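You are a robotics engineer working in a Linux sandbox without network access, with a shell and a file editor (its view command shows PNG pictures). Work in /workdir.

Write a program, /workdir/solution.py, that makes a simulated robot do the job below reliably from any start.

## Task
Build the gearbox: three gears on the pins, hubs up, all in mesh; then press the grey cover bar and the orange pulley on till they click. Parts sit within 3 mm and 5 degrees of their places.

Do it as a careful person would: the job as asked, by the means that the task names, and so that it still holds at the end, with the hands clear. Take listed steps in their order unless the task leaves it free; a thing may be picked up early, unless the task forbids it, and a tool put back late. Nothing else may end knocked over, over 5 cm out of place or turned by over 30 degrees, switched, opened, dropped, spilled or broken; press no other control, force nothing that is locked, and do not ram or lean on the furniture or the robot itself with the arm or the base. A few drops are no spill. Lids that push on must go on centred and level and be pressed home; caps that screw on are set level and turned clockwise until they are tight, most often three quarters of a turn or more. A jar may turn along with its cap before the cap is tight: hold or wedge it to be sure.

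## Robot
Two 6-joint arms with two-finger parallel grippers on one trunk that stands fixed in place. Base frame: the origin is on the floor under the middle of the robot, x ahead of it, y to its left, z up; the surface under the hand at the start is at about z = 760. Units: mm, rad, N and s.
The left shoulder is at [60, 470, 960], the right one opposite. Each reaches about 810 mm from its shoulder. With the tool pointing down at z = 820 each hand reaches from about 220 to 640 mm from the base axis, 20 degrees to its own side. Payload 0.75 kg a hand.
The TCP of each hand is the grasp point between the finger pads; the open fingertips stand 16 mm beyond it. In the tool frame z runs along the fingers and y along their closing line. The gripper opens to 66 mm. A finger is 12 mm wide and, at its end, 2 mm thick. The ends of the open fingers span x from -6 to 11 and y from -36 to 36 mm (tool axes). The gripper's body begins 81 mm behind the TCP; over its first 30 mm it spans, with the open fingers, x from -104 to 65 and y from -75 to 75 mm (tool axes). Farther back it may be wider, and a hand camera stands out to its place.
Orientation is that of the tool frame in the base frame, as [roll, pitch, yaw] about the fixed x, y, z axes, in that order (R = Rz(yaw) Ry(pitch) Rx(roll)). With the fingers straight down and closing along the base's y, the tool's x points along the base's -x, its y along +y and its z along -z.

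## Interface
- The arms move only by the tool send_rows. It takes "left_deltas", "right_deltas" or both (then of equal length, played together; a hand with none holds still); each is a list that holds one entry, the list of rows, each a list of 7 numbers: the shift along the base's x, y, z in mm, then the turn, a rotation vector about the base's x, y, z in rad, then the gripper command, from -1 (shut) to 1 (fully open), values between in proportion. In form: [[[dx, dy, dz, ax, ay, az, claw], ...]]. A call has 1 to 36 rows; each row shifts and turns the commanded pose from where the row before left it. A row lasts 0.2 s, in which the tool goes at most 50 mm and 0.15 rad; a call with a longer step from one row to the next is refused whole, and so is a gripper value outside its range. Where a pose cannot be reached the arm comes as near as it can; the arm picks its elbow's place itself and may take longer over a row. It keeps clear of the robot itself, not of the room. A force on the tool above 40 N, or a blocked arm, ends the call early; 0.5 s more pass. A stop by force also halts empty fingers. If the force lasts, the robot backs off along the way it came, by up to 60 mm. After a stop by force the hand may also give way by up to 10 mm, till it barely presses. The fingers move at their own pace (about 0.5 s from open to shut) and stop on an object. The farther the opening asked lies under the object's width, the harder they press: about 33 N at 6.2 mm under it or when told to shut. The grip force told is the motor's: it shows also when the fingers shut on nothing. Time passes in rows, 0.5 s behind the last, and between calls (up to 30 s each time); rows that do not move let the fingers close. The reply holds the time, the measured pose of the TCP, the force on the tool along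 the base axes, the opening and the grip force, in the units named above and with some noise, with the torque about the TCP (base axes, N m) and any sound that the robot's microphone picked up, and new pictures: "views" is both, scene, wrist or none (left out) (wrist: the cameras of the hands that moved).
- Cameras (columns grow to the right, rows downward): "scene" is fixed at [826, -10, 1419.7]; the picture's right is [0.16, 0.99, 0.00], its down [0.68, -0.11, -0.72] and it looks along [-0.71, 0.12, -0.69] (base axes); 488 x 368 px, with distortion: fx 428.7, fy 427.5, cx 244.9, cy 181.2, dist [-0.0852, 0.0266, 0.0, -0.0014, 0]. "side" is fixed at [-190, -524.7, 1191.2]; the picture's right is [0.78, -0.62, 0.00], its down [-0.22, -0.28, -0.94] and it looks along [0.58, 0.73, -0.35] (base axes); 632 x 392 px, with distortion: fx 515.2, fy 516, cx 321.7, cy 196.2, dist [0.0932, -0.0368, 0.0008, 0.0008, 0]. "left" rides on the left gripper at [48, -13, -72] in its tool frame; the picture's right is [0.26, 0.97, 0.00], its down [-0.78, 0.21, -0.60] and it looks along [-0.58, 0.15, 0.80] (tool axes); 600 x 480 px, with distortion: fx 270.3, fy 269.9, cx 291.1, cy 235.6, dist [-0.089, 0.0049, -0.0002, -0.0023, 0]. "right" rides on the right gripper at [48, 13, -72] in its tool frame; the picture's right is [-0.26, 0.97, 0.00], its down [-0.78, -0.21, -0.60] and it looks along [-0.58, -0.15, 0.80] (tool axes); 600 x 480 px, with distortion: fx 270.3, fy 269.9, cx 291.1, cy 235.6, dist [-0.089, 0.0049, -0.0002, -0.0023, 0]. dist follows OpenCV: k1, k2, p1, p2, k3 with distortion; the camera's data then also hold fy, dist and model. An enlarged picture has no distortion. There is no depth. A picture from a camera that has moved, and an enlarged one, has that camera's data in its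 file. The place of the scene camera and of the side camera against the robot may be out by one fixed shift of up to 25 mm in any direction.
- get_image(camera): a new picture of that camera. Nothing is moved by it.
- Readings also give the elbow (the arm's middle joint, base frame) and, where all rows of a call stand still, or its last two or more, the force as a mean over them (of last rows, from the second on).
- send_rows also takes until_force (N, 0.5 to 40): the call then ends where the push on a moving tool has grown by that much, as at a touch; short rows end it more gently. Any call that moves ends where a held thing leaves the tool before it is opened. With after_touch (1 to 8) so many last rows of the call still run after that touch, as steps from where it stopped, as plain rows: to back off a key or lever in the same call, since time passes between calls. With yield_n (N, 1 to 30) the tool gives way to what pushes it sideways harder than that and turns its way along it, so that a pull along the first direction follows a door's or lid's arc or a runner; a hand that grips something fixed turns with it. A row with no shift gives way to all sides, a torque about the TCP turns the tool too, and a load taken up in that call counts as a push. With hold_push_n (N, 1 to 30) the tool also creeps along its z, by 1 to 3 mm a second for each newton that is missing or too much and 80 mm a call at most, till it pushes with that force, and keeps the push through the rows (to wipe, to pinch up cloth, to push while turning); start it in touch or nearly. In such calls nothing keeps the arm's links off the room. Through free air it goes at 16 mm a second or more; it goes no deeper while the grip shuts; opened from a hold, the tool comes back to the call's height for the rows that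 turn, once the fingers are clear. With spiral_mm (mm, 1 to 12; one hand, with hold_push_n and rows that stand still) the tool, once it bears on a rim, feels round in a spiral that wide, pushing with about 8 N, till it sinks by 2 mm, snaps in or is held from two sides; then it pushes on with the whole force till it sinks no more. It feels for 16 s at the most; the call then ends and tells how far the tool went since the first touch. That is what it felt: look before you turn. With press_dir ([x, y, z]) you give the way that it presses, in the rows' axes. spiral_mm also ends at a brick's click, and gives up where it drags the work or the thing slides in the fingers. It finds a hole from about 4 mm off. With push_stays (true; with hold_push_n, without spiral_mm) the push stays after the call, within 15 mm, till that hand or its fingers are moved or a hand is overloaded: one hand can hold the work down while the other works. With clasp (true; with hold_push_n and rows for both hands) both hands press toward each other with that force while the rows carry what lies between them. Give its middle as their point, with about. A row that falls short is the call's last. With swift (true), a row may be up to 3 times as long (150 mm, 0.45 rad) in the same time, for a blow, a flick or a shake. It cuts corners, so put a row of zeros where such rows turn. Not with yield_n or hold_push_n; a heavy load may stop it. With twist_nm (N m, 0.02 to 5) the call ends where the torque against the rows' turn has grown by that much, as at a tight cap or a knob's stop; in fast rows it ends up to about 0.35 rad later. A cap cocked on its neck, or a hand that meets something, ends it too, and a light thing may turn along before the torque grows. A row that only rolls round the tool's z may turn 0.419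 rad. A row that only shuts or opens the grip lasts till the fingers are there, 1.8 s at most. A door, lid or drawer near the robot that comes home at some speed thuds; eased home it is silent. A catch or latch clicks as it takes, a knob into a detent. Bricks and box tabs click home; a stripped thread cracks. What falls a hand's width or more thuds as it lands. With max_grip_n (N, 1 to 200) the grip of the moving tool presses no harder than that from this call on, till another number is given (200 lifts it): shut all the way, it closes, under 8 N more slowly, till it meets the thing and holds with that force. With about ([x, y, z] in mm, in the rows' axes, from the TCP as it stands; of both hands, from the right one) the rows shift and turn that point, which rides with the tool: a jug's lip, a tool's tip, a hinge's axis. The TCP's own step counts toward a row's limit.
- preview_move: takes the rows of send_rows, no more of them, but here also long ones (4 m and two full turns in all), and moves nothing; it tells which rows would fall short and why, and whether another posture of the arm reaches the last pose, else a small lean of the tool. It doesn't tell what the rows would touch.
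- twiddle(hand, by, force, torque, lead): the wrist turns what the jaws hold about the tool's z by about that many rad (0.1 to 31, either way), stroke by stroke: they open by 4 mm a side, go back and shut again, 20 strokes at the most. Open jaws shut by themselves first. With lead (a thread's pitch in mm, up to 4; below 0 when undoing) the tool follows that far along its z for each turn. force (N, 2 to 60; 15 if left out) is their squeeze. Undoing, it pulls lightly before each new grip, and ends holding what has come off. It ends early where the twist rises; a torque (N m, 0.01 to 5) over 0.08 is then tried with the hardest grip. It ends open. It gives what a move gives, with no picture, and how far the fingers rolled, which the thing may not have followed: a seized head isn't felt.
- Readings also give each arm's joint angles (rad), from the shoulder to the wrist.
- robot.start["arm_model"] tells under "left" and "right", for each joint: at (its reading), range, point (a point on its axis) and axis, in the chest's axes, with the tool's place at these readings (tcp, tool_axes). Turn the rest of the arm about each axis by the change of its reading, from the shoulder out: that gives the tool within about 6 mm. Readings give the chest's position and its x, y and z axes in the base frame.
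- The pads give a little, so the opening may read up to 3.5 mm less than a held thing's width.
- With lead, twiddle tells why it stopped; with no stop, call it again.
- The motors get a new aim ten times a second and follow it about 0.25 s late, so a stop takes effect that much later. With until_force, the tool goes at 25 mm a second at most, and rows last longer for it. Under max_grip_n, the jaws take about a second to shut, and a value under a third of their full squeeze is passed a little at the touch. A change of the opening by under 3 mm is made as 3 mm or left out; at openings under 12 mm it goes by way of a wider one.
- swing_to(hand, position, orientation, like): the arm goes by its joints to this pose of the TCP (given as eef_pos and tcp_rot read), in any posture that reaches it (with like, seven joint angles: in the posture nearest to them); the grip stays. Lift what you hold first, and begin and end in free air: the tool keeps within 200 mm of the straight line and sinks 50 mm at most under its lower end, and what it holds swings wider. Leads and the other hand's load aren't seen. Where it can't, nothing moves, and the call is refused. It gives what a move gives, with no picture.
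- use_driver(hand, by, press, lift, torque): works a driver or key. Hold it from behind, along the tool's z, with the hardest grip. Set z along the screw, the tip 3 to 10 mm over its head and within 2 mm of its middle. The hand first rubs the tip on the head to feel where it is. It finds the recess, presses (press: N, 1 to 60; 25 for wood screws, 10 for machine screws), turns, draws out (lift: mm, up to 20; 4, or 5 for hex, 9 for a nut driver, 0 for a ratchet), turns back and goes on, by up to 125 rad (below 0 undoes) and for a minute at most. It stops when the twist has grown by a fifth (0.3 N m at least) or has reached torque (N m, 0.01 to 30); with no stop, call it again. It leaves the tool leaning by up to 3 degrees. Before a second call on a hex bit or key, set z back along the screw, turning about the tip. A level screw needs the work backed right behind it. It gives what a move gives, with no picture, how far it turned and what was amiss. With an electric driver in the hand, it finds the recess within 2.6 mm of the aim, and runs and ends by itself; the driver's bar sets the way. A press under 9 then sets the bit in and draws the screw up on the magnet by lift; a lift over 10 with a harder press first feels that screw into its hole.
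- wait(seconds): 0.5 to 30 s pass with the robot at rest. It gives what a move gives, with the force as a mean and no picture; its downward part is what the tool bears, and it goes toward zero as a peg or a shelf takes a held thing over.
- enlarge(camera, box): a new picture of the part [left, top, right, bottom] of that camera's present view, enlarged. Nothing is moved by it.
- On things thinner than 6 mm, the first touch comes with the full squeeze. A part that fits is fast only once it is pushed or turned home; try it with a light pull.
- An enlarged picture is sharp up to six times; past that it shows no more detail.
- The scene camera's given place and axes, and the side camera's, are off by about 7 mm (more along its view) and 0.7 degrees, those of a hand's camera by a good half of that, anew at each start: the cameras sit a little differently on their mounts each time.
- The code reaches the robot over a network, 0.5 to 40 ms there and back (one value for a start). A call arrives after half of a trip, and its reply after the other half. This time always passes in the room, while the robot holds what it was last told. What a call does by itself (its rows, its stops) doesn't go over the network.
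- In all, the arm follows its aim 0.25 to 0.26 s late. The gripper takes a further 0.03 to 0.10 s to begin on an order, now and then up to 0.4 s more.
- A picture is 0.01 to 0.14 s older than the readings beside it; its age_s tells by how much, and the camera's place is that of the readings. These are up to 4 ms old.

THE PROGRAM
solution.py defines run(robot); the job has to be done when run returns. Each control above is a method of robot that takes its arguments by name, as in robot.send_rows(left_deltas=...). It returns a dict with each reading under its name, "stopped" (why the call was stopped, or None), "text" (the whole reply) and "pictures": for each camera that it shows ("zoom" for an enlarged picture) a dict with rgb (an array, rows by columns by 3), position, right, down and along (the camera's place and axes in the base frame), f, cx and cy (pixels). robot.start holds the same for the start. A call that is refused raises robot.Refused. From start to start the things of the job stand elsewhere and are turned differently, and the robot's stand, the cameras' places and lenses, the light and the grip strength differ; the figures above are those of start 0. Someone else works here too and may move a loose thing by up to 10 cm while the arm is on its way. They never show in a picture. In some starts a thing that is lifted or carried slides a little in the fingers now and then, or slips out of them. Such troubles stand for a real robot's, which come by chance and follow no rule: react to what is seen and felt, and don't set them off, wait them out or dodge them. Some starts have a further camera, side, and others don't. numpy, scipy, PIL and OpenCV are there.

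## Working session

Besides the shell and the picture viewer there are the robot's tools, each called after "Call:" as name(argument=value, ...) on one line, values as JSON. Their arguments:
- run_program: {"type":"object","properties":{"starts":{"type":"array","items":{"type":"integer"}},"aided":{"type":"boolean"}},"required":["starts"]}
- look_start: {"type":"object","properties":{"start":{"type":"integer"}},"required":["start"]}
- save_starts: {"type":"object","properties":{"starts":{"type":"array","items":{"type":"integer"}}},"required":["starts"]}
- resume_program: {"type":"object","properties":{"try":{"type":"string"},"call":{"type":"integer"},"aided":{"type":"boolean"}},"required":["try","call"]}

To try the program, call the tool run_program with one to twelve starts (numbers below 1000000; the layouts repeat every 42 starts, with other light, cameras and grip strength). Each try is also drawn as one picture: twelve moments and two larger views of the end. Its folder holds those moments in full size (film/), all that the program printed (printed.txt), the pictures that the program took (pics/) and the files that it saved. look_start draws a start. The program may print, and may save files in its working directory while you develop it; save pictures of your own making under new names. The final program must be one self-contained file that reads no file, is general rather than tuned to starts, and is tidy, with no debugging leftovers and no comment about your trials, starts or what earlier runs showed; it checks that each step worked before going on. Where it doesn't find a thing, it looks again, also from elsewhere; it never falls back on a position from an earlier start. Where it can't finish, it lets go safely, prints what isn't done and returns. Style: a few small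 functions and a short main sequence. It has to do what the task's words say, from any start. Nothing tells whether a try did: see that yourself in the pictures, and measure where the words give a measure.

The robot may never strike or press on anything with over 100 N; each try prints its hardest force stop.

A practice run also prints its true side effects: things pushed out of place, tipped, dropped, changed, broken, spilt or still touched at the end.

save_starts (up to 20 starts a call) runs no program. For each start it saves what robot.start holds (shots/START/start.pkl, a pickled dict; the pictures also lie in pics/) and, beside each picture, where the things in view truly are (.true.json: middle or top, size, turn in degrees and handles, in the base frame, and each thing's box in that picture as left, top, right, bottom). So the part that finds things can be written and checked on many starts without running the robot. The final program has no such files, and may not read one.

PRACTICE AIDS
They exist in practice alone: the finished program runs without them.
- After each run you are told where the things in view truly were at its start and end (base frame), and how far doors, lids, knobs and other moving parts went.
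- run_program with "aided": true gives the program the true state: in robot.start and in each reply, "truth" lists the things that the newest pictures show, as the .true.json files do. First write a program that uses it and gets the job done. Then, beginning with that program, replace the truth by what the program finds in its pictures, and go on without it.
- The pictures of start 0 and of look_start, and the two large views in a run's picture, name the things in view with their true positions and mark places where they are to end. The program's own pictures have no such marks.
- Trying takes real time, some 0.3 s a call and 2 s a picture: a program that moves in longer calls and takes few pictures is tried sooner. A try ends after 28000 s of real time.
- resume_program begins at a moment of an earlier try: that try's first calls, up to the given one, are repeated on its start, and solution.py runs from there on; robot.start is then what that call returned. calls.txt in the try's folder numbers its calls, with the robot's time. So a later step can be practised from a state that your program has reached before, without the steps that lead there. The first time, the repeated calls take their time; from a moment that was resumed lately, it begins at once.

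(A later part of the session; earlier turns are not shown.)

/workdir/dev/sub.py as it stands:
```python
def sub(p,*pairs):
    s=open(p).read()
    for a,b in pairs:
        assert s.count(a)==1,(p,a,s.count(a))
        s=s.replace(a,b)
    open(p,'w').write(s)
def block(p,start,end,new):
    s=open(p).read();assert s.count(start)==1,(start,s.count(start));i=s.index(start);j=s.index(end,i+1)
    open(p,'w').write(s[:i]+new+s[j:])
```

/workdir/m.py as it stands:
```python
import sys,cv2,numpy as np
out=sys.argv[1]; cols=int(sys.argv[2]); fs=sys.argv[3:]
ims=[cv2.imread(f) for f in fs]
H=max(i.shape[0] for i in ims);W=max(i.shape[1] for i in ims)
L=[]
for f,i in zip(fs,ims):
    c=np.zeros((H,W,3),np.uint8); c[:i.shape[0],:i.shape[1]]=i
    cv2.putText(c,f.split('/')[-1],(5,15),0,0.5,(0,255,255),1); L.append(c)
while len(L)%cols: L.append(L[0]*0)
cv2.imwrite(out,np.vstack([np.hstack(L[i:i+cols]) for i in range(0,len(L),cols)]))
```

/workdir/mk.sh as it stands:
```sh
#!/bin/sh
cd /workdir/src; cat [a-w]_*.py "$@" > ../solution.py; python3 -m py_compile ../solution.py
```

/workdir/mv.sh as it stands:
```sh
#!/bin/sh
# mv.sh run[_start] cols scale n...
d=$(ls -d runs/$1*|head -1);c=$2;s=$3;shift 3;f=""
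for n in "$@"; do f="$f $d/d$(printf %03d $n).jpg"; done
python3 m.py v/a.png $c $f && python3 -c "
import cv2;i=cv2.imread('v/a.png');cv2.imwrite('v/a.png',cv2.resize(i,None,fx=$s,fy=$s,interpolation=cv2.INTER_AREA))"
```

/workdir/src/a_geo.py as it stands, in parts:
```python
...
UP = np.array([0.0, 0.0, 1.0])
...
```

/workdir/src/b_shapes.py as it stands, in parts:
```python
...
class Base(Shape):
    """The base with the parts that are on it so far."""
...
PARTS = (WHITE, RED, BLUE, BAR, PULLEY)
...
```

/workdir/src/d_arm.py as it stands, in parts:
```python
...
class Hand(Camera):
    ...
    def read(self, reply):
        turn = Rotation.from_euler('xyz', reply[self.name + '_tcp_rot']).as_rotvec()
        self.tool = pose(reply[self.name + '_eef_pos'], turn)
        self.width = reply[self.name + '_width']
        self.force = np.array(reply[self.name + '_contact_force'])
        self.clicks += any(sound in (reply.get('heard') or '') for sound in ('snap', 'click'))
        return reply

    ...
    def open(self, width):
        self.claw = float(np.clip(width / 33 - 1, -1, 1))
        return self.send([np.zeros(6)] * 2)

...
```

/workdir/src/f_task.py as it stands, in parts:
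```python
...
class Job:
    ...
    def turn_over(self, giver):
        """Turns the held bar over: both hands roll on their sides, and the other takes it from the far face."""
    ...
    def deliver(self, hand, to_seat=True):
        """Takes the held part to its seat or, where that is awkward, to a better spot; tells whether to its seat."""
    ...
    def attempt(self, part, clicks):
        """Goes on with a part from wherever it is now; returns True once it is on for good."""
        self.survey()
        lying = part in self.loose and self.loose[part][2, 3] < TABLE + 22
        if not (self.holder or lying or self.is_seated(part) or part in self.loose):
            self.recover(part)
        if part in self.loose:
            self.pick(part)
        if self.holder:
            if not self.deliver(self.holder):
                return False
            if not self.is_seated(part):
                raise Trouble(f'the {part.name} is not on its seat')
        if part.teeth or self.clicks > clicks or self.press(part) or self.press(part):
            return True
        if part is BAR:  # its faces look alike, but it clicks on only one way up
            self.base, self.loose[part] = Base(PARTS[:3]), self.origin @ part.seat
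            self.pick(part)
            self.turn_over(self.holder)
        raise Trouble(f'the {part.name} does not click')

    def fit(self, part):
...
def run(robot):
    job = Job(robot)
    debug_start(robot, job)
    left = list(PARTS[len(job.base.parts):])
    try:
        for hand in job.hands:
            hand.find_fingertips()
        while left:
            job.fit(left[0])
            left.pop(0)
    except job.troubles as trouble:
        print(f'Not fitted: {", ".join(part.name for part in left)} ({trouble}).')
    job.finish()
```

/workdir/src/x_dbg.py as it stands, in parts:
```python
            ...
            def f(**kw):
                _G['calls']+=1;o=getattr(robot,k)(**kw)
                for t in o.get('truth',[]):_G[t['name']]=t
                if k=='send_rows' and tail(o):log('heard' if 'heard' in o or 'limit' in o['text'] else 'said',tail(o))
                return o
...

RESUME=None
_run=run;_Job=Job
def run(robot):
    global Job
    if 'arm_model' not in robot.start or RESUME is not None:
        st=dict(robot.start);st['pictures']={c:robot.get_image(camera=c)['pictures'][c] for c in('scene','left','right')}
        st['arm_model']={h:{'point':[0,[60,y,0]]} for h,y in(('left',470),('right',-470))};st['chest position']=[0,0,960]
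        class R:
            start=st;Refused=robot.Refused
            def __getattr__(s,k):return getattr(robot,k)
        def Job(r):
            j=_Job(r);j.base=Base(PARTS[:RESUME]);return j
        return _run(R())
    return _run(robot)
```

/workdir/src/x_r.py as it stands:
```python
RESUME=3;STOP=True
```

Call:
resume_program(try="029_start30", call=306, aided=true)

```text
start 30: the program ran to its end; ended at 725 s after 97 calls; force stops 0; side effects: none; picture: runs/033_start30/film.png
truly, at the start (base frame, mm): gearbox base middle [476.0, 89.0, 794.0], turned 86.0 degrees; white gear middle [355.0, -138.0, 768.0], turned 117.0 degrees; red gear middle [516.0, -147.0, 768.0], turned 6.0 degrees; blue gear middle [390.0, 292.0, 776.0], turned -13.0 degrees; cover bar middle [357.0, 134.0, 764.0], turned 98.0 degrees; pulley middle [340.0, -52.0, 766.0], turned 158.0 degrees; green practice board middle [595.0, 65.0, 774.0], turned -90.0 degrees; steel board holder middle [595.0, 65.0, 767.0], turned -90.0 degrees; test button middle [626.0, 238.0, 780.0], slid to -0.0 (shut 0.0, open 2.0)
truly, at the end (base frame, mm): gearbox base middle [475.0, 91.0, 794.0], turned 86.0 degrees; white gear middle [473.0, 63.0, 800.0], turned 122.0 degrees; red gear middle [475.0, 92.0, 807.0], turned 7.0 degrees; blue gear middle [477.0, 125.0, 822.0], turned -23.0 degrees; cover bar middle [475.0, 91.0, 821.0], turned 86.0 degrees; pulley middle [340.0, -52.0, 766.0], turned 158.0 degrees; empty white reel middle [535.0, -495.0, 772.0], turned -70.0 degrees; kitchen scale tare button middle [624.0, -425.0, 779.0], slid to -0.0 (shut 0.0, open 2.0); top desk drawer middle [485.0, -419.0, 618.0], slid to 0.0 (shut 0.0, open 360.0); mug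 middle [630.0, -570.0, 807.0], turned -120.0 degrees; test button middle [626.0, 238.0, 780.0], slid to -0.0 (shut 0.0, open 2.0)
truly, parts that move: test button slides from 0 (shut) to 2 (open) mm: -0 at the start, -0 to -0 on the way, -0 at the end; kitchen scale tare button slides from 0 (shut) to 2 (open) mm: -0 at the start, -0 to -0 on the way, -0 at the end; top desk drawer slides from 0 (shut) to 360 (open) mm: 0 at the start, 0 to 0 on the way, 0 at the end; yellow bell button slides from 0 (shut) to 2 (open) mm: -0 at the start, -0 to -0 on the way, -0 at the end; spray head slides from 0 (shut) to 5 (open) mm: -0 at the start, -0 to -0 on the way, -0 at the end; yellow propeller turns from 0 (shut) to 360 (open) degrees: -0 at the start, -0 to -0 on the way, -0 at the end; soldering switch slides from 0 (shut) to 12 (open) mm: 0 at the start, 0 to 0 on the way, 0 at the end; servo dial turns from 0 (shut) to 180 (open) degrees: 0 at the start, 0 to 0 on the way, 0 at the end
c21 #10 the base is not where it was
c39 #22 the base is not where it was
c57 #34 the base is not where it was
c75 #46 the base is not where it was
c93 #58 the base is not where it was
Not fitted: cover bar, pulley (the base is not where it was).
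```

```bash
cd /workdir; head -8 runs/033_start30/log.txt | cut -c1-200; ./mv.sh 033 3 0.8 0 1 2 3 5 6
```

```text
c3 #-1 fingers 370 0.95 [-1.8 -1.4 20.8] q 
c5 #-1 fingers 370 0.95 [12.4  3.1  7.3] q 
c21 #10 trouble: the base is not where it was q 0.26 0.23 0.21 0.33 0.27 0.12 0.09 0.11
c39 #22 trouble: the base is not where it was q 0.24 0.24 0.21 0.34 0.31 0.11 0.11 0.12
c57 #34 trouble: the base is not where it was q 0.25 0.25 0.21 0.32 0.25 0.12 0.09 0.14
c75 #46 trouble: the base is not where it was q 0.24 0.26 0.24 0.34 0.28 0.12 0.14 0.11
c93 #58 trouble: the base is not where it was q 0.27 0.26 0.20 0.32 0.27 0.10 0.21 0.14
```

View /workdir/v/a.png

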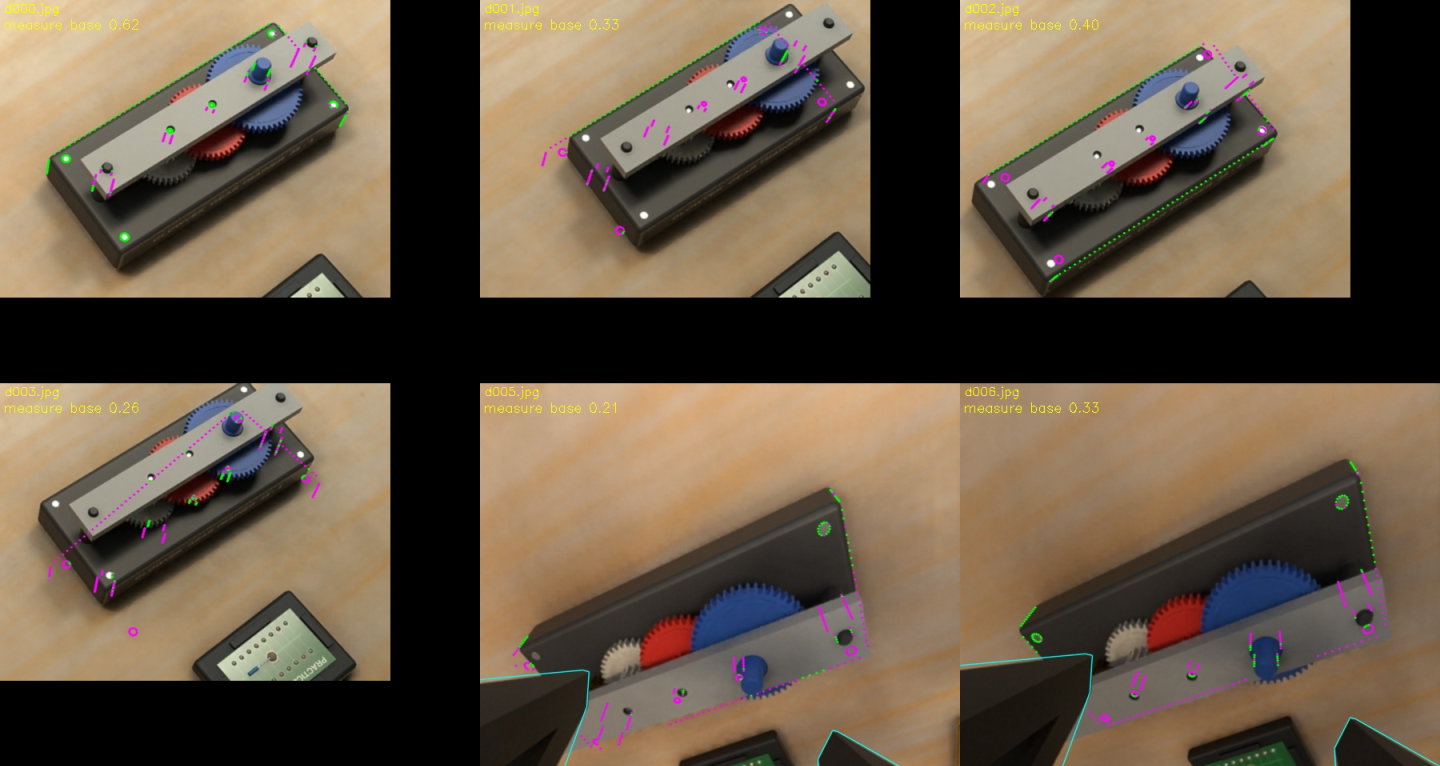

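```bash
cd /workdir; head -2 runs/029_start30/log.txt; python3 - <<'E'
exec(open('dev/sub.py').read())
sub('src/f_task.py',('list(PARTS[len(job.base.parts):])','list(PARTS)'))
sub('src/x_dbg.py',('''j=_Job(r);j.base=Base(PARTS[:RESUME]);return j''','''j=_Job(r);j.base=Base(PARTS[:RESUME[0]]);f=j.fit;j.fit=lambda p:PARTS.index(p)>=RESUME[1] and f(p);return j'''))
E
echo "RESUME=(4,3)" > src/x_r.py; ./mk.sh x_dbg.py x_r.py
```

```text
c3 #-1 fingers 370 0.95 [-1.6 -1.7 20.7] q 
c6 #-1 fingers 370 0.95 [12.7  2.9  7.5] q 
```

Call:
resume_program(try="029_start30", call=306, aided=true)

```text
start 30: the program ran to its end; ended at 945 s after 232 calls; force stops 0; side effects: none; picture: runs/034_start30/film.png
truly, at the start (base frame, mm): gearbox base middle [476.0, 89.0, 794.0], turned 86.0 degrees; white gear middle [355.0, -138.0, 768.0], turned 117.0 degrees; red gear middle [516.0, -147.0, 768.0], turned 6.0 degrees; blue gear middle [390.0, 292.0, 776.0], turned -13.0 degrees; cover bar middle [357.0, 134.0, 764.0], turned 98.0 degrees; pulley middle [340.0, -52.0, 766.0], turned 158.0 degrees; green practice board middle [595.0, 65.0, 774.0], turned -90.0 degrees; steel board holder middle [595.0, 65.0, 767.0], turned -90.0 degrees; test button middle [626.0, 238.0, 780.0], slid to -0.0 (shut 0.0, open 2.0)
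truly, at the end (base frame, mm): gearbox base middle [471.0, 94.0, 794.0], turned 86.0 degrees; white gear middle [468.0, 66.0, 800.0], turned 121.0 degrees; red gear middle [470.0, 95.0, 807.0], turned 6.0 degrees; blue gear middle [473.0, 128.0, 822.0], turned -25.0 degrees; cover bar middle [471.0, 94.0, 821.0], turned 86.0 degrees; pulley middle [473.0, 128.0, 832.0], turned -180.0 degrees; empty white reel middle [535.0, -495.0, 772.0], turned -70.0 degrees; kitchen scale tare button middle [624.0, -425.0, 779.0], slid to -0.0 (shut 0.0, open 2.0); top desk drawer middle [485.0, -419.0, 618.0], slid to 0.0 (shut 0.0, open 360.0); test button middle [626.0, 238.0, 780.0], slid to -0.0 (shut 0.0, open 2.0); mug middle [630.0, -570.0, 807.0], turned -120.0 degrees
truly, parts that move: test button slides from 0 (shut) to 2 (open) mm: -0 at the start, -0 to -0 on the way, -0 at the end; second bay contact spring slides from 0 (shut) to 2 (open) mm: -0 at the start, -0 to -0 on the way, -0 at the end; tester contact spring slides from 0 (shut) to 2 (open) mm: -0 at the start, -0 to -0 on the way, -0 at the end; kitchen scale tare button slides from 0 (shut) to 2 (open) mm: -0 at the start, -0 to -0 on the way, -0 at the end; top desk drawer slides from 0 (shut) to 360 (open) mm: 0 at the start, 0 to 0 on the way, 0 at the end; spray head slides from 0 (shut) to 5 (open) mm: -0 at the start, -0 to -0 on the way, -0 at the end; yellow bell button slides from 0 (shut) to 2 (open) mm: -0 at the start, -0 to -0 on the way, -0 at the end; yellow propeller turns from 0 (shut) to 360 (open) degrees: -0 at the start, -0 to -0 on the way, -0 at the end
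c91 #22 the cover bar does not click
c165 #55 heard: snap
c225 #79 heard: snap
```

```bash
cd /workdir; sed -n 22,60p runs/034_start30/log.txt | cut -c1-170; ./mv.sh 034 4 0.7 14 15 16 17 18 20 21 22
```

```text
c68 #13 settle 20.0 [  0.2  -3.5 -17.8] [ 1.7 -0.3  3.4] q 0.84 0.80
c70 #14 settle 6 [-1.2 -0.8 -6.2] [0.4 0.  2.7] q 0.87
c72 #15 settle 0 [0.4 0.6 0.3] [ 0.4 -1.1  0.9] q 0.87
c81 #18 take 110 [ -1.43  -1.99 -96.57] [ 0.91  2.41 -1.44] [-4.2 -2.   2. ] [ 1.8 -0.4  3.4] q 0.93 0.89 0.86
c83 #19 take 60 [ -4.22  -1.26 -61.44] [-0.31  0.05 -0.11] [-4.9 -3.3  4. ] [ 1.8 -0.4  3.4] q 0.88
c85 #20 take 25 [ -3.14  -0.91 -26.57] [ 0.37  0.04 -0.8 ] [-3.9 -3.8  2.5] [ 1.8 -0.4  3.4] q 0.76
c87 #21 take 0 [-2.89 -0.72 -0.2 ] [ 1.21 -0.03  0.11] [-5.5 -5.   2.8] [ 1.8 -0.4  3.4] q 0.81
c91 #22 trouble: the cover bar does not click q 0.83
c96 #24 survey [473.13  90.09 760.  ] [ 0.    0.   85.75] [343. -57. 760.] q 0.92 0.95
c100 #24 down [414.07 -56.44 768.69] [ -0.36  -0.64 120.62] [-7.4 -5.3 18.7] q 
c110 #27 survey [473.13  90.12 760.  ] [ 0.    0.   85.73] [422. -78. 762.] [343. -57. 760.] q 0.93 0.98 0.95
c110 #27 plan cover bar left 0.5 0.0 q 
c116 #29 settle 20.0 [ -6.3  -0.7 -15.2] [-0.9  2.3  3.3] q 0.96 0.96
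c118 #30 settle 6 [-4.   0.1 -5.7] [ 0.6 -0.8  2.1] q 0.97
c120 #31 settle 0 [1.  0.7 0.9] [-1.5  3.6  4.2] q 0.92
c134 #38 watch rel [ 0.6 -6.6 41.9] [-1.8  0.1] yaw -0.7 F [-4.8  2.4 -0.1] true [ 1.2 -5.7 41.5] 2 q 0.92 0.75 0.18 0.69 0.89 0.93 0.75
c137 #41 watch rel [ 1.2 -1.7 39.1] [-0.1  0.4] yaw 0.0 F [ 0.6 -0.1  2.8] true [ 2.1 -0.8 38.5] 0 q 0.87 0.93 0.74
c137 #41 settle 8 [-7.1 -0.2 -8.2] [ 0.6 -0.1  2.8] q 
c140 #44 watch rel [ 0.6  0.6 27.5] [ 0.2 -0.2] yaw -0.1 F [ 0.3 -0.2  2.2] true [ 1.5  1.4 27.5] 0 q 0.89 0.87 0.74
c140 #44 settle 0 [0.6 0.9 0.8] [ 0.3 -0.2  2.2] q 
c143 #47 watch rel [ 0.1 -0.8  6.6] [-0.  -0.2] yaw -0.1 F [2.  0.1 1.9] true [0.7 0.7 5.5] 0 q 0.85 0.91 0.86
c146 #50 watch rel [ 0.  -0.9  1.6] [ 0.1 -0.1] yaw -0.2 F [ 1.9 -0.4  3.4] true [0.7 0.7 0.5] 0 q 0.83 0.89 0.84
c153 #52 placed cover bar [ 0.01 -0.01  0.12] [ 0.03  0.12 -0.12] q 0.84 0.90
c159 #54 settle 10 [-0.4  0.1 -8.4] [ 0.3 -0.4  2.5] q 0.85 0.77
c161 #55 settle 0 [-0.4 -0.3 -0.4] [-1.3  1.6  2.9] q 0.75
c163 #55 press 12 [-3.8  5.3 14.1] [ 2.04 -2.17 -6.49] q 
c164 #55 press 20 [-2.2  1.6 21.4] [ 2.28 -2.28 -6.63] q 
c165 #55 heard heard: snap q 
c165 #55 press 26 [-4.1  4.1 28. ] [ 2.18 -2.12 -7.35] q 
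c174 #57 survey [473.41  89.73 760.  ] [ 0.    0.   85.78] [343. -57. 760.] q 0.94 0.95
c174 #57 plan pulley left 0.3 0.0 q 
c180 #59 settle 24.0 [ -1.5  -0.  -20.9] [0.2 1.2 2.4] q 0.93 0.94
c182 #60 settle 6 [ 1.9  0.8 -3.3] [-0.6  4.4  2.4] q 0.92
c184 #61 settle 0 [-1.7  1.  -2.5] [0.5 0.5 3.8] q 0.89
c186 #62 settle 0 [-0.8  0.3 -0.6] [-0.1  1.3  2.6] q 0.88
c195 #66 watch rel [ 1.6 -6.8 42.7] [ 1.1 -0.4] yaw -64.2 F [-0.7 -1.2  1.8] true [ 1.5 -6.6 42. ] 1 q 0.85 0.94 0.93 0.90
c198 #68 watch rel [ 1.2 -1.6 30.5] [ 1.1 -0.3] yaw -64.1 F [-0.2 -0.4  2.6] true [ 1.8 -1.  30. ] 1 q 0.89 0.90
c198 #68 settle 8 [-3.9 -1.7 -8.8] [-0.2 -0.4  2.6] q 
c201 #70 watch rel [ 0.1 -0.4 20.6] [ 0.3 -0.1] yaw -63.7 F [ 0.4 -1.   2.4] true [ 1.1 -0.3 20. ] 0 q 0.92 0.90
```

View /workdir/v/a.png

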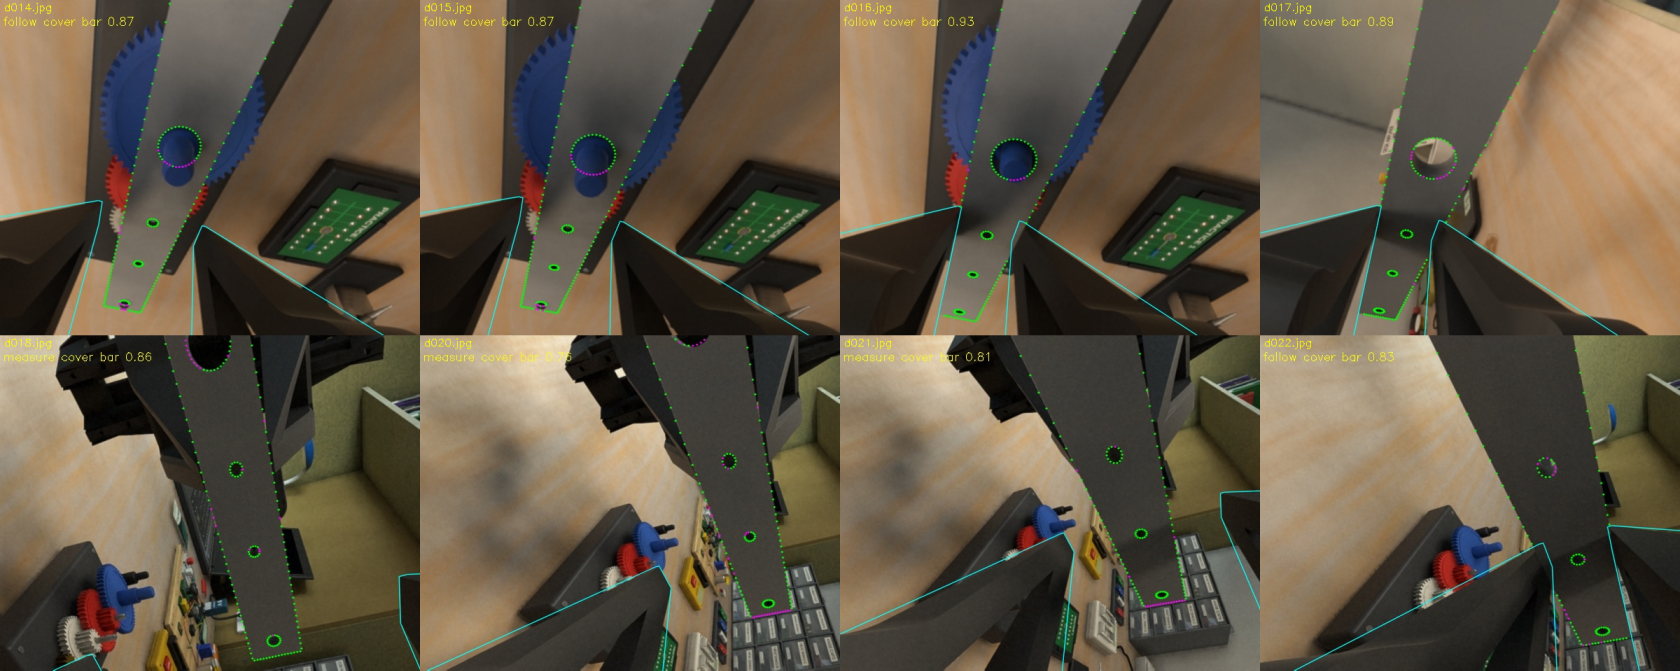

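```bash
cd /workdir; python3 - <<'E'
exec(open('dev/sub.py').read())
sub('src/f_task.py',('''            self.turn_over(self.holder)
''','''            self.turn_over(self.holder)
            self.deliver(self.holder, to_seat=False)
'''))
E
grep -A5 "plan cover" runs/029_start27/log.txt | cut -c1-150;grep -B1 "plan cover" runs/029_start27/log.txt | cut -c1-150; grep -A5 "plan cover" runs/028_start7/log.txt | cut -c1-150;grep -B1 "plan cover" runs/028_start7/log.txt | cut -c1-150
```

```text
c205 #99 plan cover bar left 0.0 -0.3 q 
c211 #101 settle 20.0 [  2.    0.8 -17.2] [-0.7  1.2  2.4] q 0.96 0.90
c213 #102 settle 6 [ 0.4 -0.  -5.3] [-1.6  3.1  2.7] q 0.91
c215 #103 settle 0 [-1.   0.4 -0.2] [0.4 1.7 1.4] q 0.90
c226 #109 watch rel [-1.7 -5.9 46.5] [-2.3  1.8] yaw 0.0 F [-4.7  3.9  1.5] true [-2.  -5.5 45.5] 3 q 0.88 0.88 0.76 0.90 0.89 0.76
c229 #112 watch rel [ 2.2 -1.6 38. ] [-1.7  1.8] yaw 0.1 F [0.8 0.  2. ] true [ 2.  -0.9 37.5] 2 q 0.90 0.92 0.75
c205 #99 survey [425.88 179.88 760.  ] [ 0.    0.   94.55] [296.  50. 767.] [ 505. -102.  766.] q 0.89 0.97 0.94
c205 #99 plan cover bar left 0.0 -0.3 q 
c169 #77 plan cover bar right 0.0 -2.5 q 
c176 #79 settle 20.0 [  0.2   0.5 -18.9] [-0.5  1.   2.6] q 0.95 0.90
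c178 #80 settle 6 [-0.4 -1.4 -4.8] [-1.5 -4.7  1.6] q 0.92
c180 #81 settle 0 [-0.6 -0.7 -0.7] [-2.4 -3.3  2.4] q 0.88
c193 #87 watch rel [ 1.1  2.5 40.4] [0.4 2. ] yaw 0.2 F [-5.1 -5.9  0.1] true [ 1.8  2.6 39.5] 2 q 0.94 0.74 0.78 0.89 0.92 0.73
c196 #90 watch rel [ 2.8  2.4 37.4] [0.9 2.1] yaw -0.1 F [1.5 0.  2.3] true [ 3.2  2.4 36.5] 2 q 0.87 0.93 0.77
c169 #77 survey [391.46 -34.2  760.  ] [ -0.    -0.   -90.06] {'cover bar': array([278.,  55., 761.]), 'pulley': array([ 315., -198.,  760.])} q 0.90 
c169 #77 plan cover bar right 0.0 -2.5 q 
```

```bash
cd /workdir; python3 - <<'E'
exec(open('dev/sub.py').read())
sub('src/x_dbg.py',('st=dict(robot.start);','st=dict(PRE(robot) if PRE else robot.start);'),('RESUME=None\n','RESUME=PRE=None\n'))
E
cat > src/x_r.py <<'E'
RESUME=(3,3)
def PRE(robot):
    def go(r,n):return robot.send_rows(left_deltas=[[[float(v)/n for v in r[:6]]+[r[6]]]*n],views='scene')
    def bar(o):return [t for t in o['truth'] if t['name']=='cover bar'][0]
    o=go([50,-40,40,0,0,0,-1],8);a=np.radians(bar(o)['yaw']);ax=np.array([np.cos(a),np.sin(a),0]);ax*=-np.sign(ax[0])
    o=go([0,0,0,*(ax*1.35),-1],14);print(bar(o),o['left_eef_pos'],o['stopped'])
    o=go([0,0,812-bar(o)['centre'][2],0,0,0,-1],8);print(bar(o),o['stopped'])
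    o=go([0,0,0,0,0,0,-.05],4)
    n=np.cross(UP,ax)*30;o=go([0,0,100,0,0,0,0],8);o=go([0,0,0,*(-ax*1.35),1],14);print(bar(o))
    assert bar(o)['centre'][2]>768
    return o
E
./mk.sh x_dbg.py x_r.py
```

```text
(no output)
```

Call:
resume_program(try="029_start27", call=218, aided=true)

```text
start 27: the program crashed; ended at 349 s after 6 calls; force stops 0; side effects: none; picture: runs/035_start27/film.png
truly, at the start (base frame, mm): gearbox base middle [425.0, 179.0, 794.0], turned 95.0 degrees; white gear middle [364.0, -59.0, 768.0], turned -15.0 degrees; red gear middle [405.0, -139.0, 768.0], turned -13.0 degrees; blue gear middle [451.0, -22.0, 776.0], turned -149.0 degrees; cover bar middle [293.0, 50.0, 764.0], turned -80.0 degrees; pulley middle [505.0, -101.0, 766.0], turned -21.0 degrees; test button middle [576.0, 188.0, 780.0], slid to -0.0 (shut 0.0, open 2.0); yellow battery tester middle [595.0, 205.0, 774.0], turned -94.0 degrees; yellow bell button middle [602.0, 373.0, 779.0], slid to -0.0 (shut 0.0, open 2.0); green practice board middle [545.0, 15.0, 774.0], turned -90.0 degrees; steel board holder middle [545.0, 15.0, 767.0], turned -90.0 degrees; servo dial middle [603.0, 419.0, 790.0], turned to 0.0 degrees (shut 0.0, open 180.0); soldering iron middle [611.0, -106.0, 799.0], turned -90.0 degrees; motor switch middle [593.0, 469.0, 782.0], slid to 0.0 (shut 0.0, open 12.0); soldering iron rest middle [610.0, -90.0, 783.0], turned -90.0 degrees; yellow propeller middle [700.0, 320.0, 806.0], turned to -0.0 degrees (shut 0.0, open 360.0)
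truly, at the end (base frame, mm): gearbox base middle [425.0, 179.0, 794.0], turned 95.0 degrees; white gear middle [427.0, 151.0, 800.0], turned 1.0 degrees; red gear middle [425.0, 180.0, 807.0], turned 14.0 degrees; blue gear middle [421.0, 213.0, 822.0], turned -133.0 degrees; cover bar middle [329.0, 9.0, 764.0], turned -77.0 degrees; pulley middle [505.0, -101.0, 766.0], turned -21.0 degrees; green practice board middle [545.0, 15.0, 774.0], turned -90.0 degrees; steel board holder middle [545.0, 15.0, 767.0], turned -90.0 degrees; soldering iron rest middle [610.0, -90.0, 783.0], turned -90.0 degrees; test button middle [576.0, 188.0, 780.0], slid to -0.0 (shut 0.0, open 2.0); soldering iron middle [611.0, -106.0, 799.0], turned -90.0 degrees; yellow battery tester middle [595.0, 205.0, 774.0], turned -94.0 degrees; white battery charger middle [670.0, 65.0, 777.0], turned -88.0 degrees; empty white reel middle [485.0, -545.0, 772.0], turned -70.0 degrees; top desk drawer middle [435.0, -469.0, 618.0], slid to 0.0 (shut 0.0, open 360.0); mug middle [580.0, -620.0, 807.0], turned -120.0 degrees
truly, parts that move: test button slides from 0 (shut) to 2 (open) mm: -0 at the start, -0 to -0 on the way, -0 at the end; yellow bell button slides from 0 (shut) to 2 (open) mm: -0 at the start, -0 to -0 on the way, -0 at the end; servo dial turns from 0 (shut) to 180 (open) degrees: 0 at the start, 0 to 0 on the way, 0 at the end; motor switch slides from 0 (shut) to 12 (open) mm: 0 at the start, 0 to 0 on the way, 0 at the end; yellow propeller turns from 0 (shut) to 360 (open) degrees: -0 at the start, -0 to -0 on the way, -0 at the end; board power switch slides from 0 (shut) to 12 (open) mm: 0 at the start, 0 to 0 on the way, 0 at the end; top desk drawer slides from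 0 (shut) to 360 (open) mm: 0 at the start, 0 to 0 on the way, 0 at the end; soldering switch slides from 0 (shut) to 12 (open) mm: 0 at the start, 0 to 0 on the way, 0 at the end
{'name': 'cover bar', 'centre': [332.0, 7.0, 831.0], 'size': [160.0, 24.0, 8.0], 'yaw': -79.0, 'tilt': 41, 'foot_top_z': [821.0, 842.0]} [341.7, 5.3, 842.2] None
{'name': 'cover bar', 'centre': [332.0, 7.0, 817.0], 'size': [160.0, 24.0, 8.0], 'yaw': -79.0, 'tilt': 41, 'foot_top_z': [805.0, 828.0]} None
{'name': 'cover bar', 'centre': [329.0, 9.0, 764.0], 'size': [160.0, 24.0, 8.0], 'yaw': -77.0, 'tilt': 0, 'foot_top_z': [760.0, 768.0]}
Traceback (most recent call last):
  File "solution.py", line 1415, in run
    st=dict(PRE(robot) if PRE else robot.start);st['pictures']={c:robot.get_image(camera=c)['pictures'][c] for c in('scene','left','right')}
            ~~~^^^^^^^
  File "solution.py", line 1433, in PRE
    assert bar(o)['centre'][2]>768
           ^^^^^^^^^^^^^^^^^^^^^^^
AssertionError
```

```bash
cd /workdir; cat > src/x_r.py <<'E'
RESUME=(3,3)
def PRE(robot):
    def go(r,n):return robot.send_rows(left_deltas=[[[float(v)/n for v in r[:6]]+[r[6]]]*n],views='scene')
    def bar(o):return [t for t in o['truth'] if t['name']=='cover bar'][0]
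    o=go([100,-80,60,0,0,.9,-1],10);a=np.radians(bar(o)['yaw']);ax=np.array([np.cos(a),np.sin(a),0]);ax*=-np.sign(ax[0])
    o=go([0,0,0,*(ax*1.4),-1],14);print(bar(o),o['left_eef_pos'],o['stopped'])
    o=go([0,0,812-bar(o)['centre'][2],0,0,0,-1],8);print(bar(o),o['stopped'])
    o=go([0,0,0,0,0,0,-.05],4)
    o=go([0,0,100,0,0,0,0],8);o=go([0,0,0,*(-ax*1.4),1],14);print(bar(o))
    assert bar(o)['centre'][2]>768
    return o
E
./mk.sh x_dbg.py x_r.py
```

```text
(no output)
```

Call:
resume_program(try="029_start27", call=218, aided=true)

```text
start 27: the program crashed; ended at 351 s after 6 calls; force stops 0; side effects: none; picture: runs/036_start27/film.png
truly, at the start (base frame, mm): gearbox base middle [425.0, 179.0, 794.0], turned 95.0 degrees; white gear middle [364.0, -59.0, 768.0], turned -15.0 degrees; red gear middle [405.0, -139.0, 768.0], turned -13.0 degrees; blue gear middle [451.0, -22.0, 776.0], turned -149.0 degrees; cover bar middle [293.0, 50.0, 764.0], turned -80.0 degrees; pulley middle [505.0, -101.0, 766.0], turned -21.0 degrees; test button middle [576.0, 188.0, 780.0], slid to -0.0 (shut 0.0, open 2.0); yellow battery tester middle [595.0, 205.0, 774.0], turned -94.0 degrees; yellow bell button middle [602.0, 373.0, 779.0], slid to -0.0 (shut 0.0, open 2.0); green practice board middle [545.0, 15.0, 774.0], turned -90.0 degrees; steel board holder middle [545.0, 15.0, 767.0], turned -90.0 degrees; servo dial middle [603.0, 419.0, 790.0], turned to 0.0 degrees (shut 0.0, open 180.0); soldering iron middle [611.0, -106.0, 799.0], turned -90.0 degrees; motor switch middle [593.0, 469.0, 782.0], slid to 0.0 (shut 0.0, open 12.0); soldering iron rest middle [610.0, -90.0, 783.0], turned -90.0 degrees; yellow propeller middle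 [700.0, 320.0, 806.0], turned to -0.0 degrees (shut 0.0, open 360.0)
truly, at the end (base frame, mm): gearbox base middle [425.0, 179.0, 794.0], turned 95.0 degrees; white gear middle [427.0, 151.0, 800.0], turned 1.0 degrees; red gear middle [425.0, 180.0, 807.0], turned 14.0 degrees; blue gear middle [421.0, 213.0, 822.0], turned -133.0 degrees; cover bar middle [365.0, -45.0, 764.0], turned -49.0 degrees; pulley middle [505.0, -101.0, 766.0], turned -21.0 degrees; green practice board middle [545.0, 15.0, 774.0], turned -90.0 degrees; steel board holder middle [545.0, 15.0, 767.0], turned -90.0 degrees; soldering iron rest middle [610.0, -90.0, 783.0], turned -90.0 degrees; soldering iron middle [611.0, -106.0, 799.0], turned -90.0 degrees; test button middle [576.0, 188.0, 780.0], slid to -0.0 (shut 0.0, open 2.0); white battery charger middle [670.0, 65.0, 777.0], turned -88.0 degrees; yellow battery tester middle [595.0, 205.0, 774.0], turned -94.0 degrees; empty white reel middle [485.0, -545.0, 772.0], turned -70.0 degrees; kitchen scale tare button middle [574.0, -475.0, 779.0], slid to -0.0 (shut 0.0, open 2.0); spray head middle [795.0, -45.0, 883.0], slid to -0.0 (shut 0.0, open 5.0)
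truly, parts that move: test button slides from 0 (shut) to 2 (open) mm: -0 at the start, -0 to -0 on the way, -0 at the end; yellow bell button slides from 0 (shut) to 2 (open) mm: -0 at the start, -0 to -0 on the way, -0 at the end; servo dial turns from 0 (shut) to 180 (open) degrees: 0 at the start, 0 to 0 on the way, 0 at the end; motor switch slides from 0 (shut) to 12 (open) mm: 0 at the start, 0 to 0 on the way, 0 at the end; yellow propeller turns from 0 (shut) to 360 (open) degrees: -0 at the start, -0 to -0 on the way, -0 at the end; kitchen scale tare button slides from 0 (shut) to 2 (open) mm: -0 at the start, -0 to -0 on the way, -0 at the end; top desk drawer slides from 0 (shut) to 360 (open) mm: 0 at the start, 0 to 0 on the way, 0 at the end; spray head slides from 0 (shut) to 5 (open) mm: -0 at the start, -0 to -0 on the way, -0 at the end
{'name': 'cover bar', 'centre': [371.0, -39.0, 854.0], 'size': [160.0, 24.0, 8.0], 'yaw': -33.0, 'tilt': 79, 'foot_top_z': [839.0, 870.0]} [382.3, -29.9, 857.3] None
{'name': 'cover bar', 'centre': [370.0, -38.0, 817.0], 'size': [160.0, 24.0, 8.0], 'yaw': -33.0, 'tilt': 79, 'foot_top_z': [802.0, 832.0]} None
{'name': 'cover bar', 'centre': [365.0, -45.0, 764.0], 'size': [160.0, 24.0, 8.0], 'yaw': -49.0, 'tilt': 0, 'foot_top_z': [760.0, 768.0]}
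Traceback (most recent call last):
  File "solution.py", line 1415, in run
    st=dict(PRE(robot) if PRE else robot.start);st['pictures']={c:robot.get_image(camera=c)['pictures'][c] for c in('scene','left','right')}
            ~~~^^^^^^^
  File "solution.py", line 1433, in PRE
    assert bar(o)['centre'][2]>768
           ^^^^^^^^^^^^^^^^^^^^^^^
AssertionError
```

```bash
cd /workdir; ls; cat mk.sh; wc -l src/*; cat src/x_r.py src/x_dbg.py
```

```text
__pycache__
dev
m.py
mk.sh
mont.py
mv.sh
pics
runs
shots
solution.py
src
src_bak29
start0
tab.py
v
#!/bin/sh
cd /workdir/src; cat [a-w]_*.py "$@" > ../solution.py; python3 -m py_compile ../solution.py
  118 src/a_geo.py
  213 src/b_shapes.py
  228 src/c_vision.py
  295 src/d_arm.py
  100 src/e_plan.py
  389 src/f_task.py
   80 src/x_dbg.py
   64 src/x_exp1.py
   19 src/x_exp2.py
   56 src/x_exp3.py
   73 src/x_exp4.py
   24 src/x_exp5.py
   11 src/x_exp6.py
   11 src/x_r.py
 1681 total
RESUME=(3,3)
def PRE(robot):
    def go(r,n):return robot.send_rows(left_deltas=[[[float(v)/n for v in r[:6]]+[r[6]]]*n],views='scene')
    def bar(o):return [t for t in o['truth'] if t['name']=='cover bar'][0]
    o=go([100,-80,60,0,0,.9,-1],10);a=np.radians(bar(o)['yaw']);ax=np.array([np.cos(a),np.sin(a),0]);ax*=-np.sign(ax[0])
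    o=go([0,0,0,*(ax*1.4),-1],14);print(bar(o),o['left_eef_pos'],o['stopped'])
    o=go([0,0,812-bar(o)['centre'][2],0,0,0,-1],8);print(bar(o),o['stopped'])
    o=go([0,0,0,0,0,0,-.05],4)
    o=go([0,0,100,0,0,0,0],8);o=go([0,0,0,*(-ax*1.4),1],14);print(bar(o))
    assert bar(o)['centre'][2]>768
    return o
import pickle
np.set_printoptions(suppress=True,linewidth=200,precision=2)
BASE=Base();NAMES={'gearbox base':BASE,'white gear':WHITE,'red gear':RED,'blue gear':BLUE,'cover bar':BAR,'pulley':PULLEY}
def truths(o): return {NAMES[t['name']]:flat(*t['centre'][:2],t['foot_top_z'][0],np.radians(t['yaw'])) for t in o.get('truth',[]) if t['name'] in NAMES}
_n=[0]
def snap(view,items,text='',sc=1.3):
    im=cv2.resize(view.image[:,:,::-1].clip(0,255).astype(np.uint8),None,fx=sc,fy=sc,interpolation=cv2.INTER_CUBIC)
    def P(p):return tuple(int(x) for x in ((np.clip(p,-3000,3000)+.5)*sc-.5)*16)
    for T,sol in view.blockers:
        for s in sol:cv2.polylines(im,[cv2.convexHull(np.array([P(p) for p in view.pixels(apply(T,s.corners))]))],True,(255,255,0),1,cv2.LINE_AA,4)
    for sh,T in items:
        eye=apply(inv(T),view.eye);E=sh.edges(eye);E=E[view.shows(apply(T,E[:,:3]))]
        if len(E)==0:continue
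        pl,w=match(view,T,E,.3);W=apply(T,E[:,:3]);ok=(np.abs((pl*(W-view.eye)).sum(1))<.12+.7*view.grain(T[:3,3]))&(w>.3)
        for p,o in zip(view.pixels(W),ok):cv2.circle(im,P(p),14,(0,255,0) if o else (255,0,255),-1,cv2.LINE_AA,4)
    cv2.putText(im,text,(4,36),0,.55,(0,255,255),1)
    cv2.imwrite(f'd{_n[0]:03d}.jpg',im);_n[0]+=1
def show(T): return f'{T[:3,3]} {np.degrees(turn_of(T))}'
def tail(o):
    L=[l for l in o['text'].split('\n') if not l.startswith(('left','right','chest','t:','stops so far')) and l.strip()]
    return ' / '.join(L).replace('; the commanded pose is now the measured one','').replace('(the readings are from after the stop)','')[:260]

STOP=False
_q=[];_G={}
def log(kind,*a):
    if kind=='watch':
        hand,job,rel=a;B=job.origin;r=flat(yaw=yaw_of(B)-hand.bearing(B[:3,3]))[:3,:3]@rel[:3,3]
        a=('rel',r.round(1),np.degrees(rel[:2,2]).round(1),f'yaw {np.degrees(yaw_of(rel)):.1f} F',hand.force)
        t,b=_G.get(hand.load.name),_G.get('gearbox base')
        if t and b:
            e=np.array(t['centre'])-UP*t['size'][2]/2-apply(flat(*b['centre'][:2],760,np.radians(b['yaw']))@hand.load.seat,(0,0,0))
            a+=('true',(flat(yaw=-hand.bearing(B[:3,3]))[:3,:3]@e).round(1),t['tilt'])
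    with open('log.txt','a') as f:print(f'c{_G["calls"]} #{_n[0]-1}',kind,*a,'q',' '.join(f'{q:.2f}' for q in _q[-8:]),file=f)
    if kind in('trouble:','heard'):print(f'c{_G["calls"]} #{_n[0]-1}',*a)
    _q.clear()
def keep(view,shape,T0,T,q,kind):
    pickle.dump(dict(jpg=cv2.imencode('.jpg',view.raw,[1,97])[1],f=view.f,c=view.c,pose=view.pose,blockers=[(B,[s.corners for s in S]) for B,S in view.blockers],name=shape.name,parts=len(getattr(shape,'parts',())),T0=T0,T=T,q=q,kind=kind),open(f'k{_n[0]:03d}.pkl','wb'))
    snap(view,[(shape,T)],f'{kind} {shape.name} {q:.2f}',1);_q.append(q)
_init=View.__init__
def _vinit(s,p):
    _init(s,p);s.raw=np.ascontiguousarray(p['rgb'])
    if 'dist' in p:s.raw=cv2.undistort(s.raw,np.array([[s.f[0],0,s.c[0]],[0,s.f[1],s.c[1]],[0,0,1]]),np.array(p['dist'],float))
View.__init__=_vinit
_measure,_follow=measure,follow
def measure(view,shape,T):
    r=_measure(view,shape,T)
    if not _G.get('in'):keep(view,shape,T,*r,'measure')
    return r
def follow(view,shape,T,*a):
    _G['in']=1
    try:r=_follow(view,shape,T,*a);keep(view,shape,T,r,fit(view,shape.edges,r,[.3],[100]*3)[1],'follow');return r
    except Trouble:keep(view,shape,T,T,0,'lost');raise
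    finally:_G['in']=0
def debug_start(robot,job):
    _G['calls']=0
    class P:
        start=robot.start;Refused=robot.Refused
        def __getattr__(s,k):
            def f(**kw):
                _G['calls']+=1;o=getattr(robot,k)(**kw)
                for t in o.get('truth',[]):_G[t['name']]=t
                if k=='send_rows' and tail(o):log('heard' if 'heard' in o or 'limit' in o['text'] else 'said',tail(o))
                return o
            return f
    for c in [job.scene]+job.hands:c.robot=P()

RESUME=PRE=None
_run=run;_Job=Job
def run(robot):
    global Job
    if 'arm_model' not in robot.start or RESUME is not None:
        st=dict(PRE(robot) if PRE else robot.start);st['pictures']={c:robot.get_image(camera=c)['pictures'][c] for c in('scene','left','right')}
        st['arm_model']={h:{'point':[0,[60,y,0]]} for h,y in(('left',470),('right',-470))};st['chest position']=[0,0,960]
        class R:
            start=st;Refused=robot.Refused
            def __getattr__(s,k):return getattr(robot,k)
        def Job(r):
            j=_Job(r);j.base=Base(PARTS[:RESUME[0]]);f=j.fit;j.fit=lambda p:PARTS.index(p)>=RESUME[1] and f(p);return j
        return _run(R())
    return _run(robot)
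```

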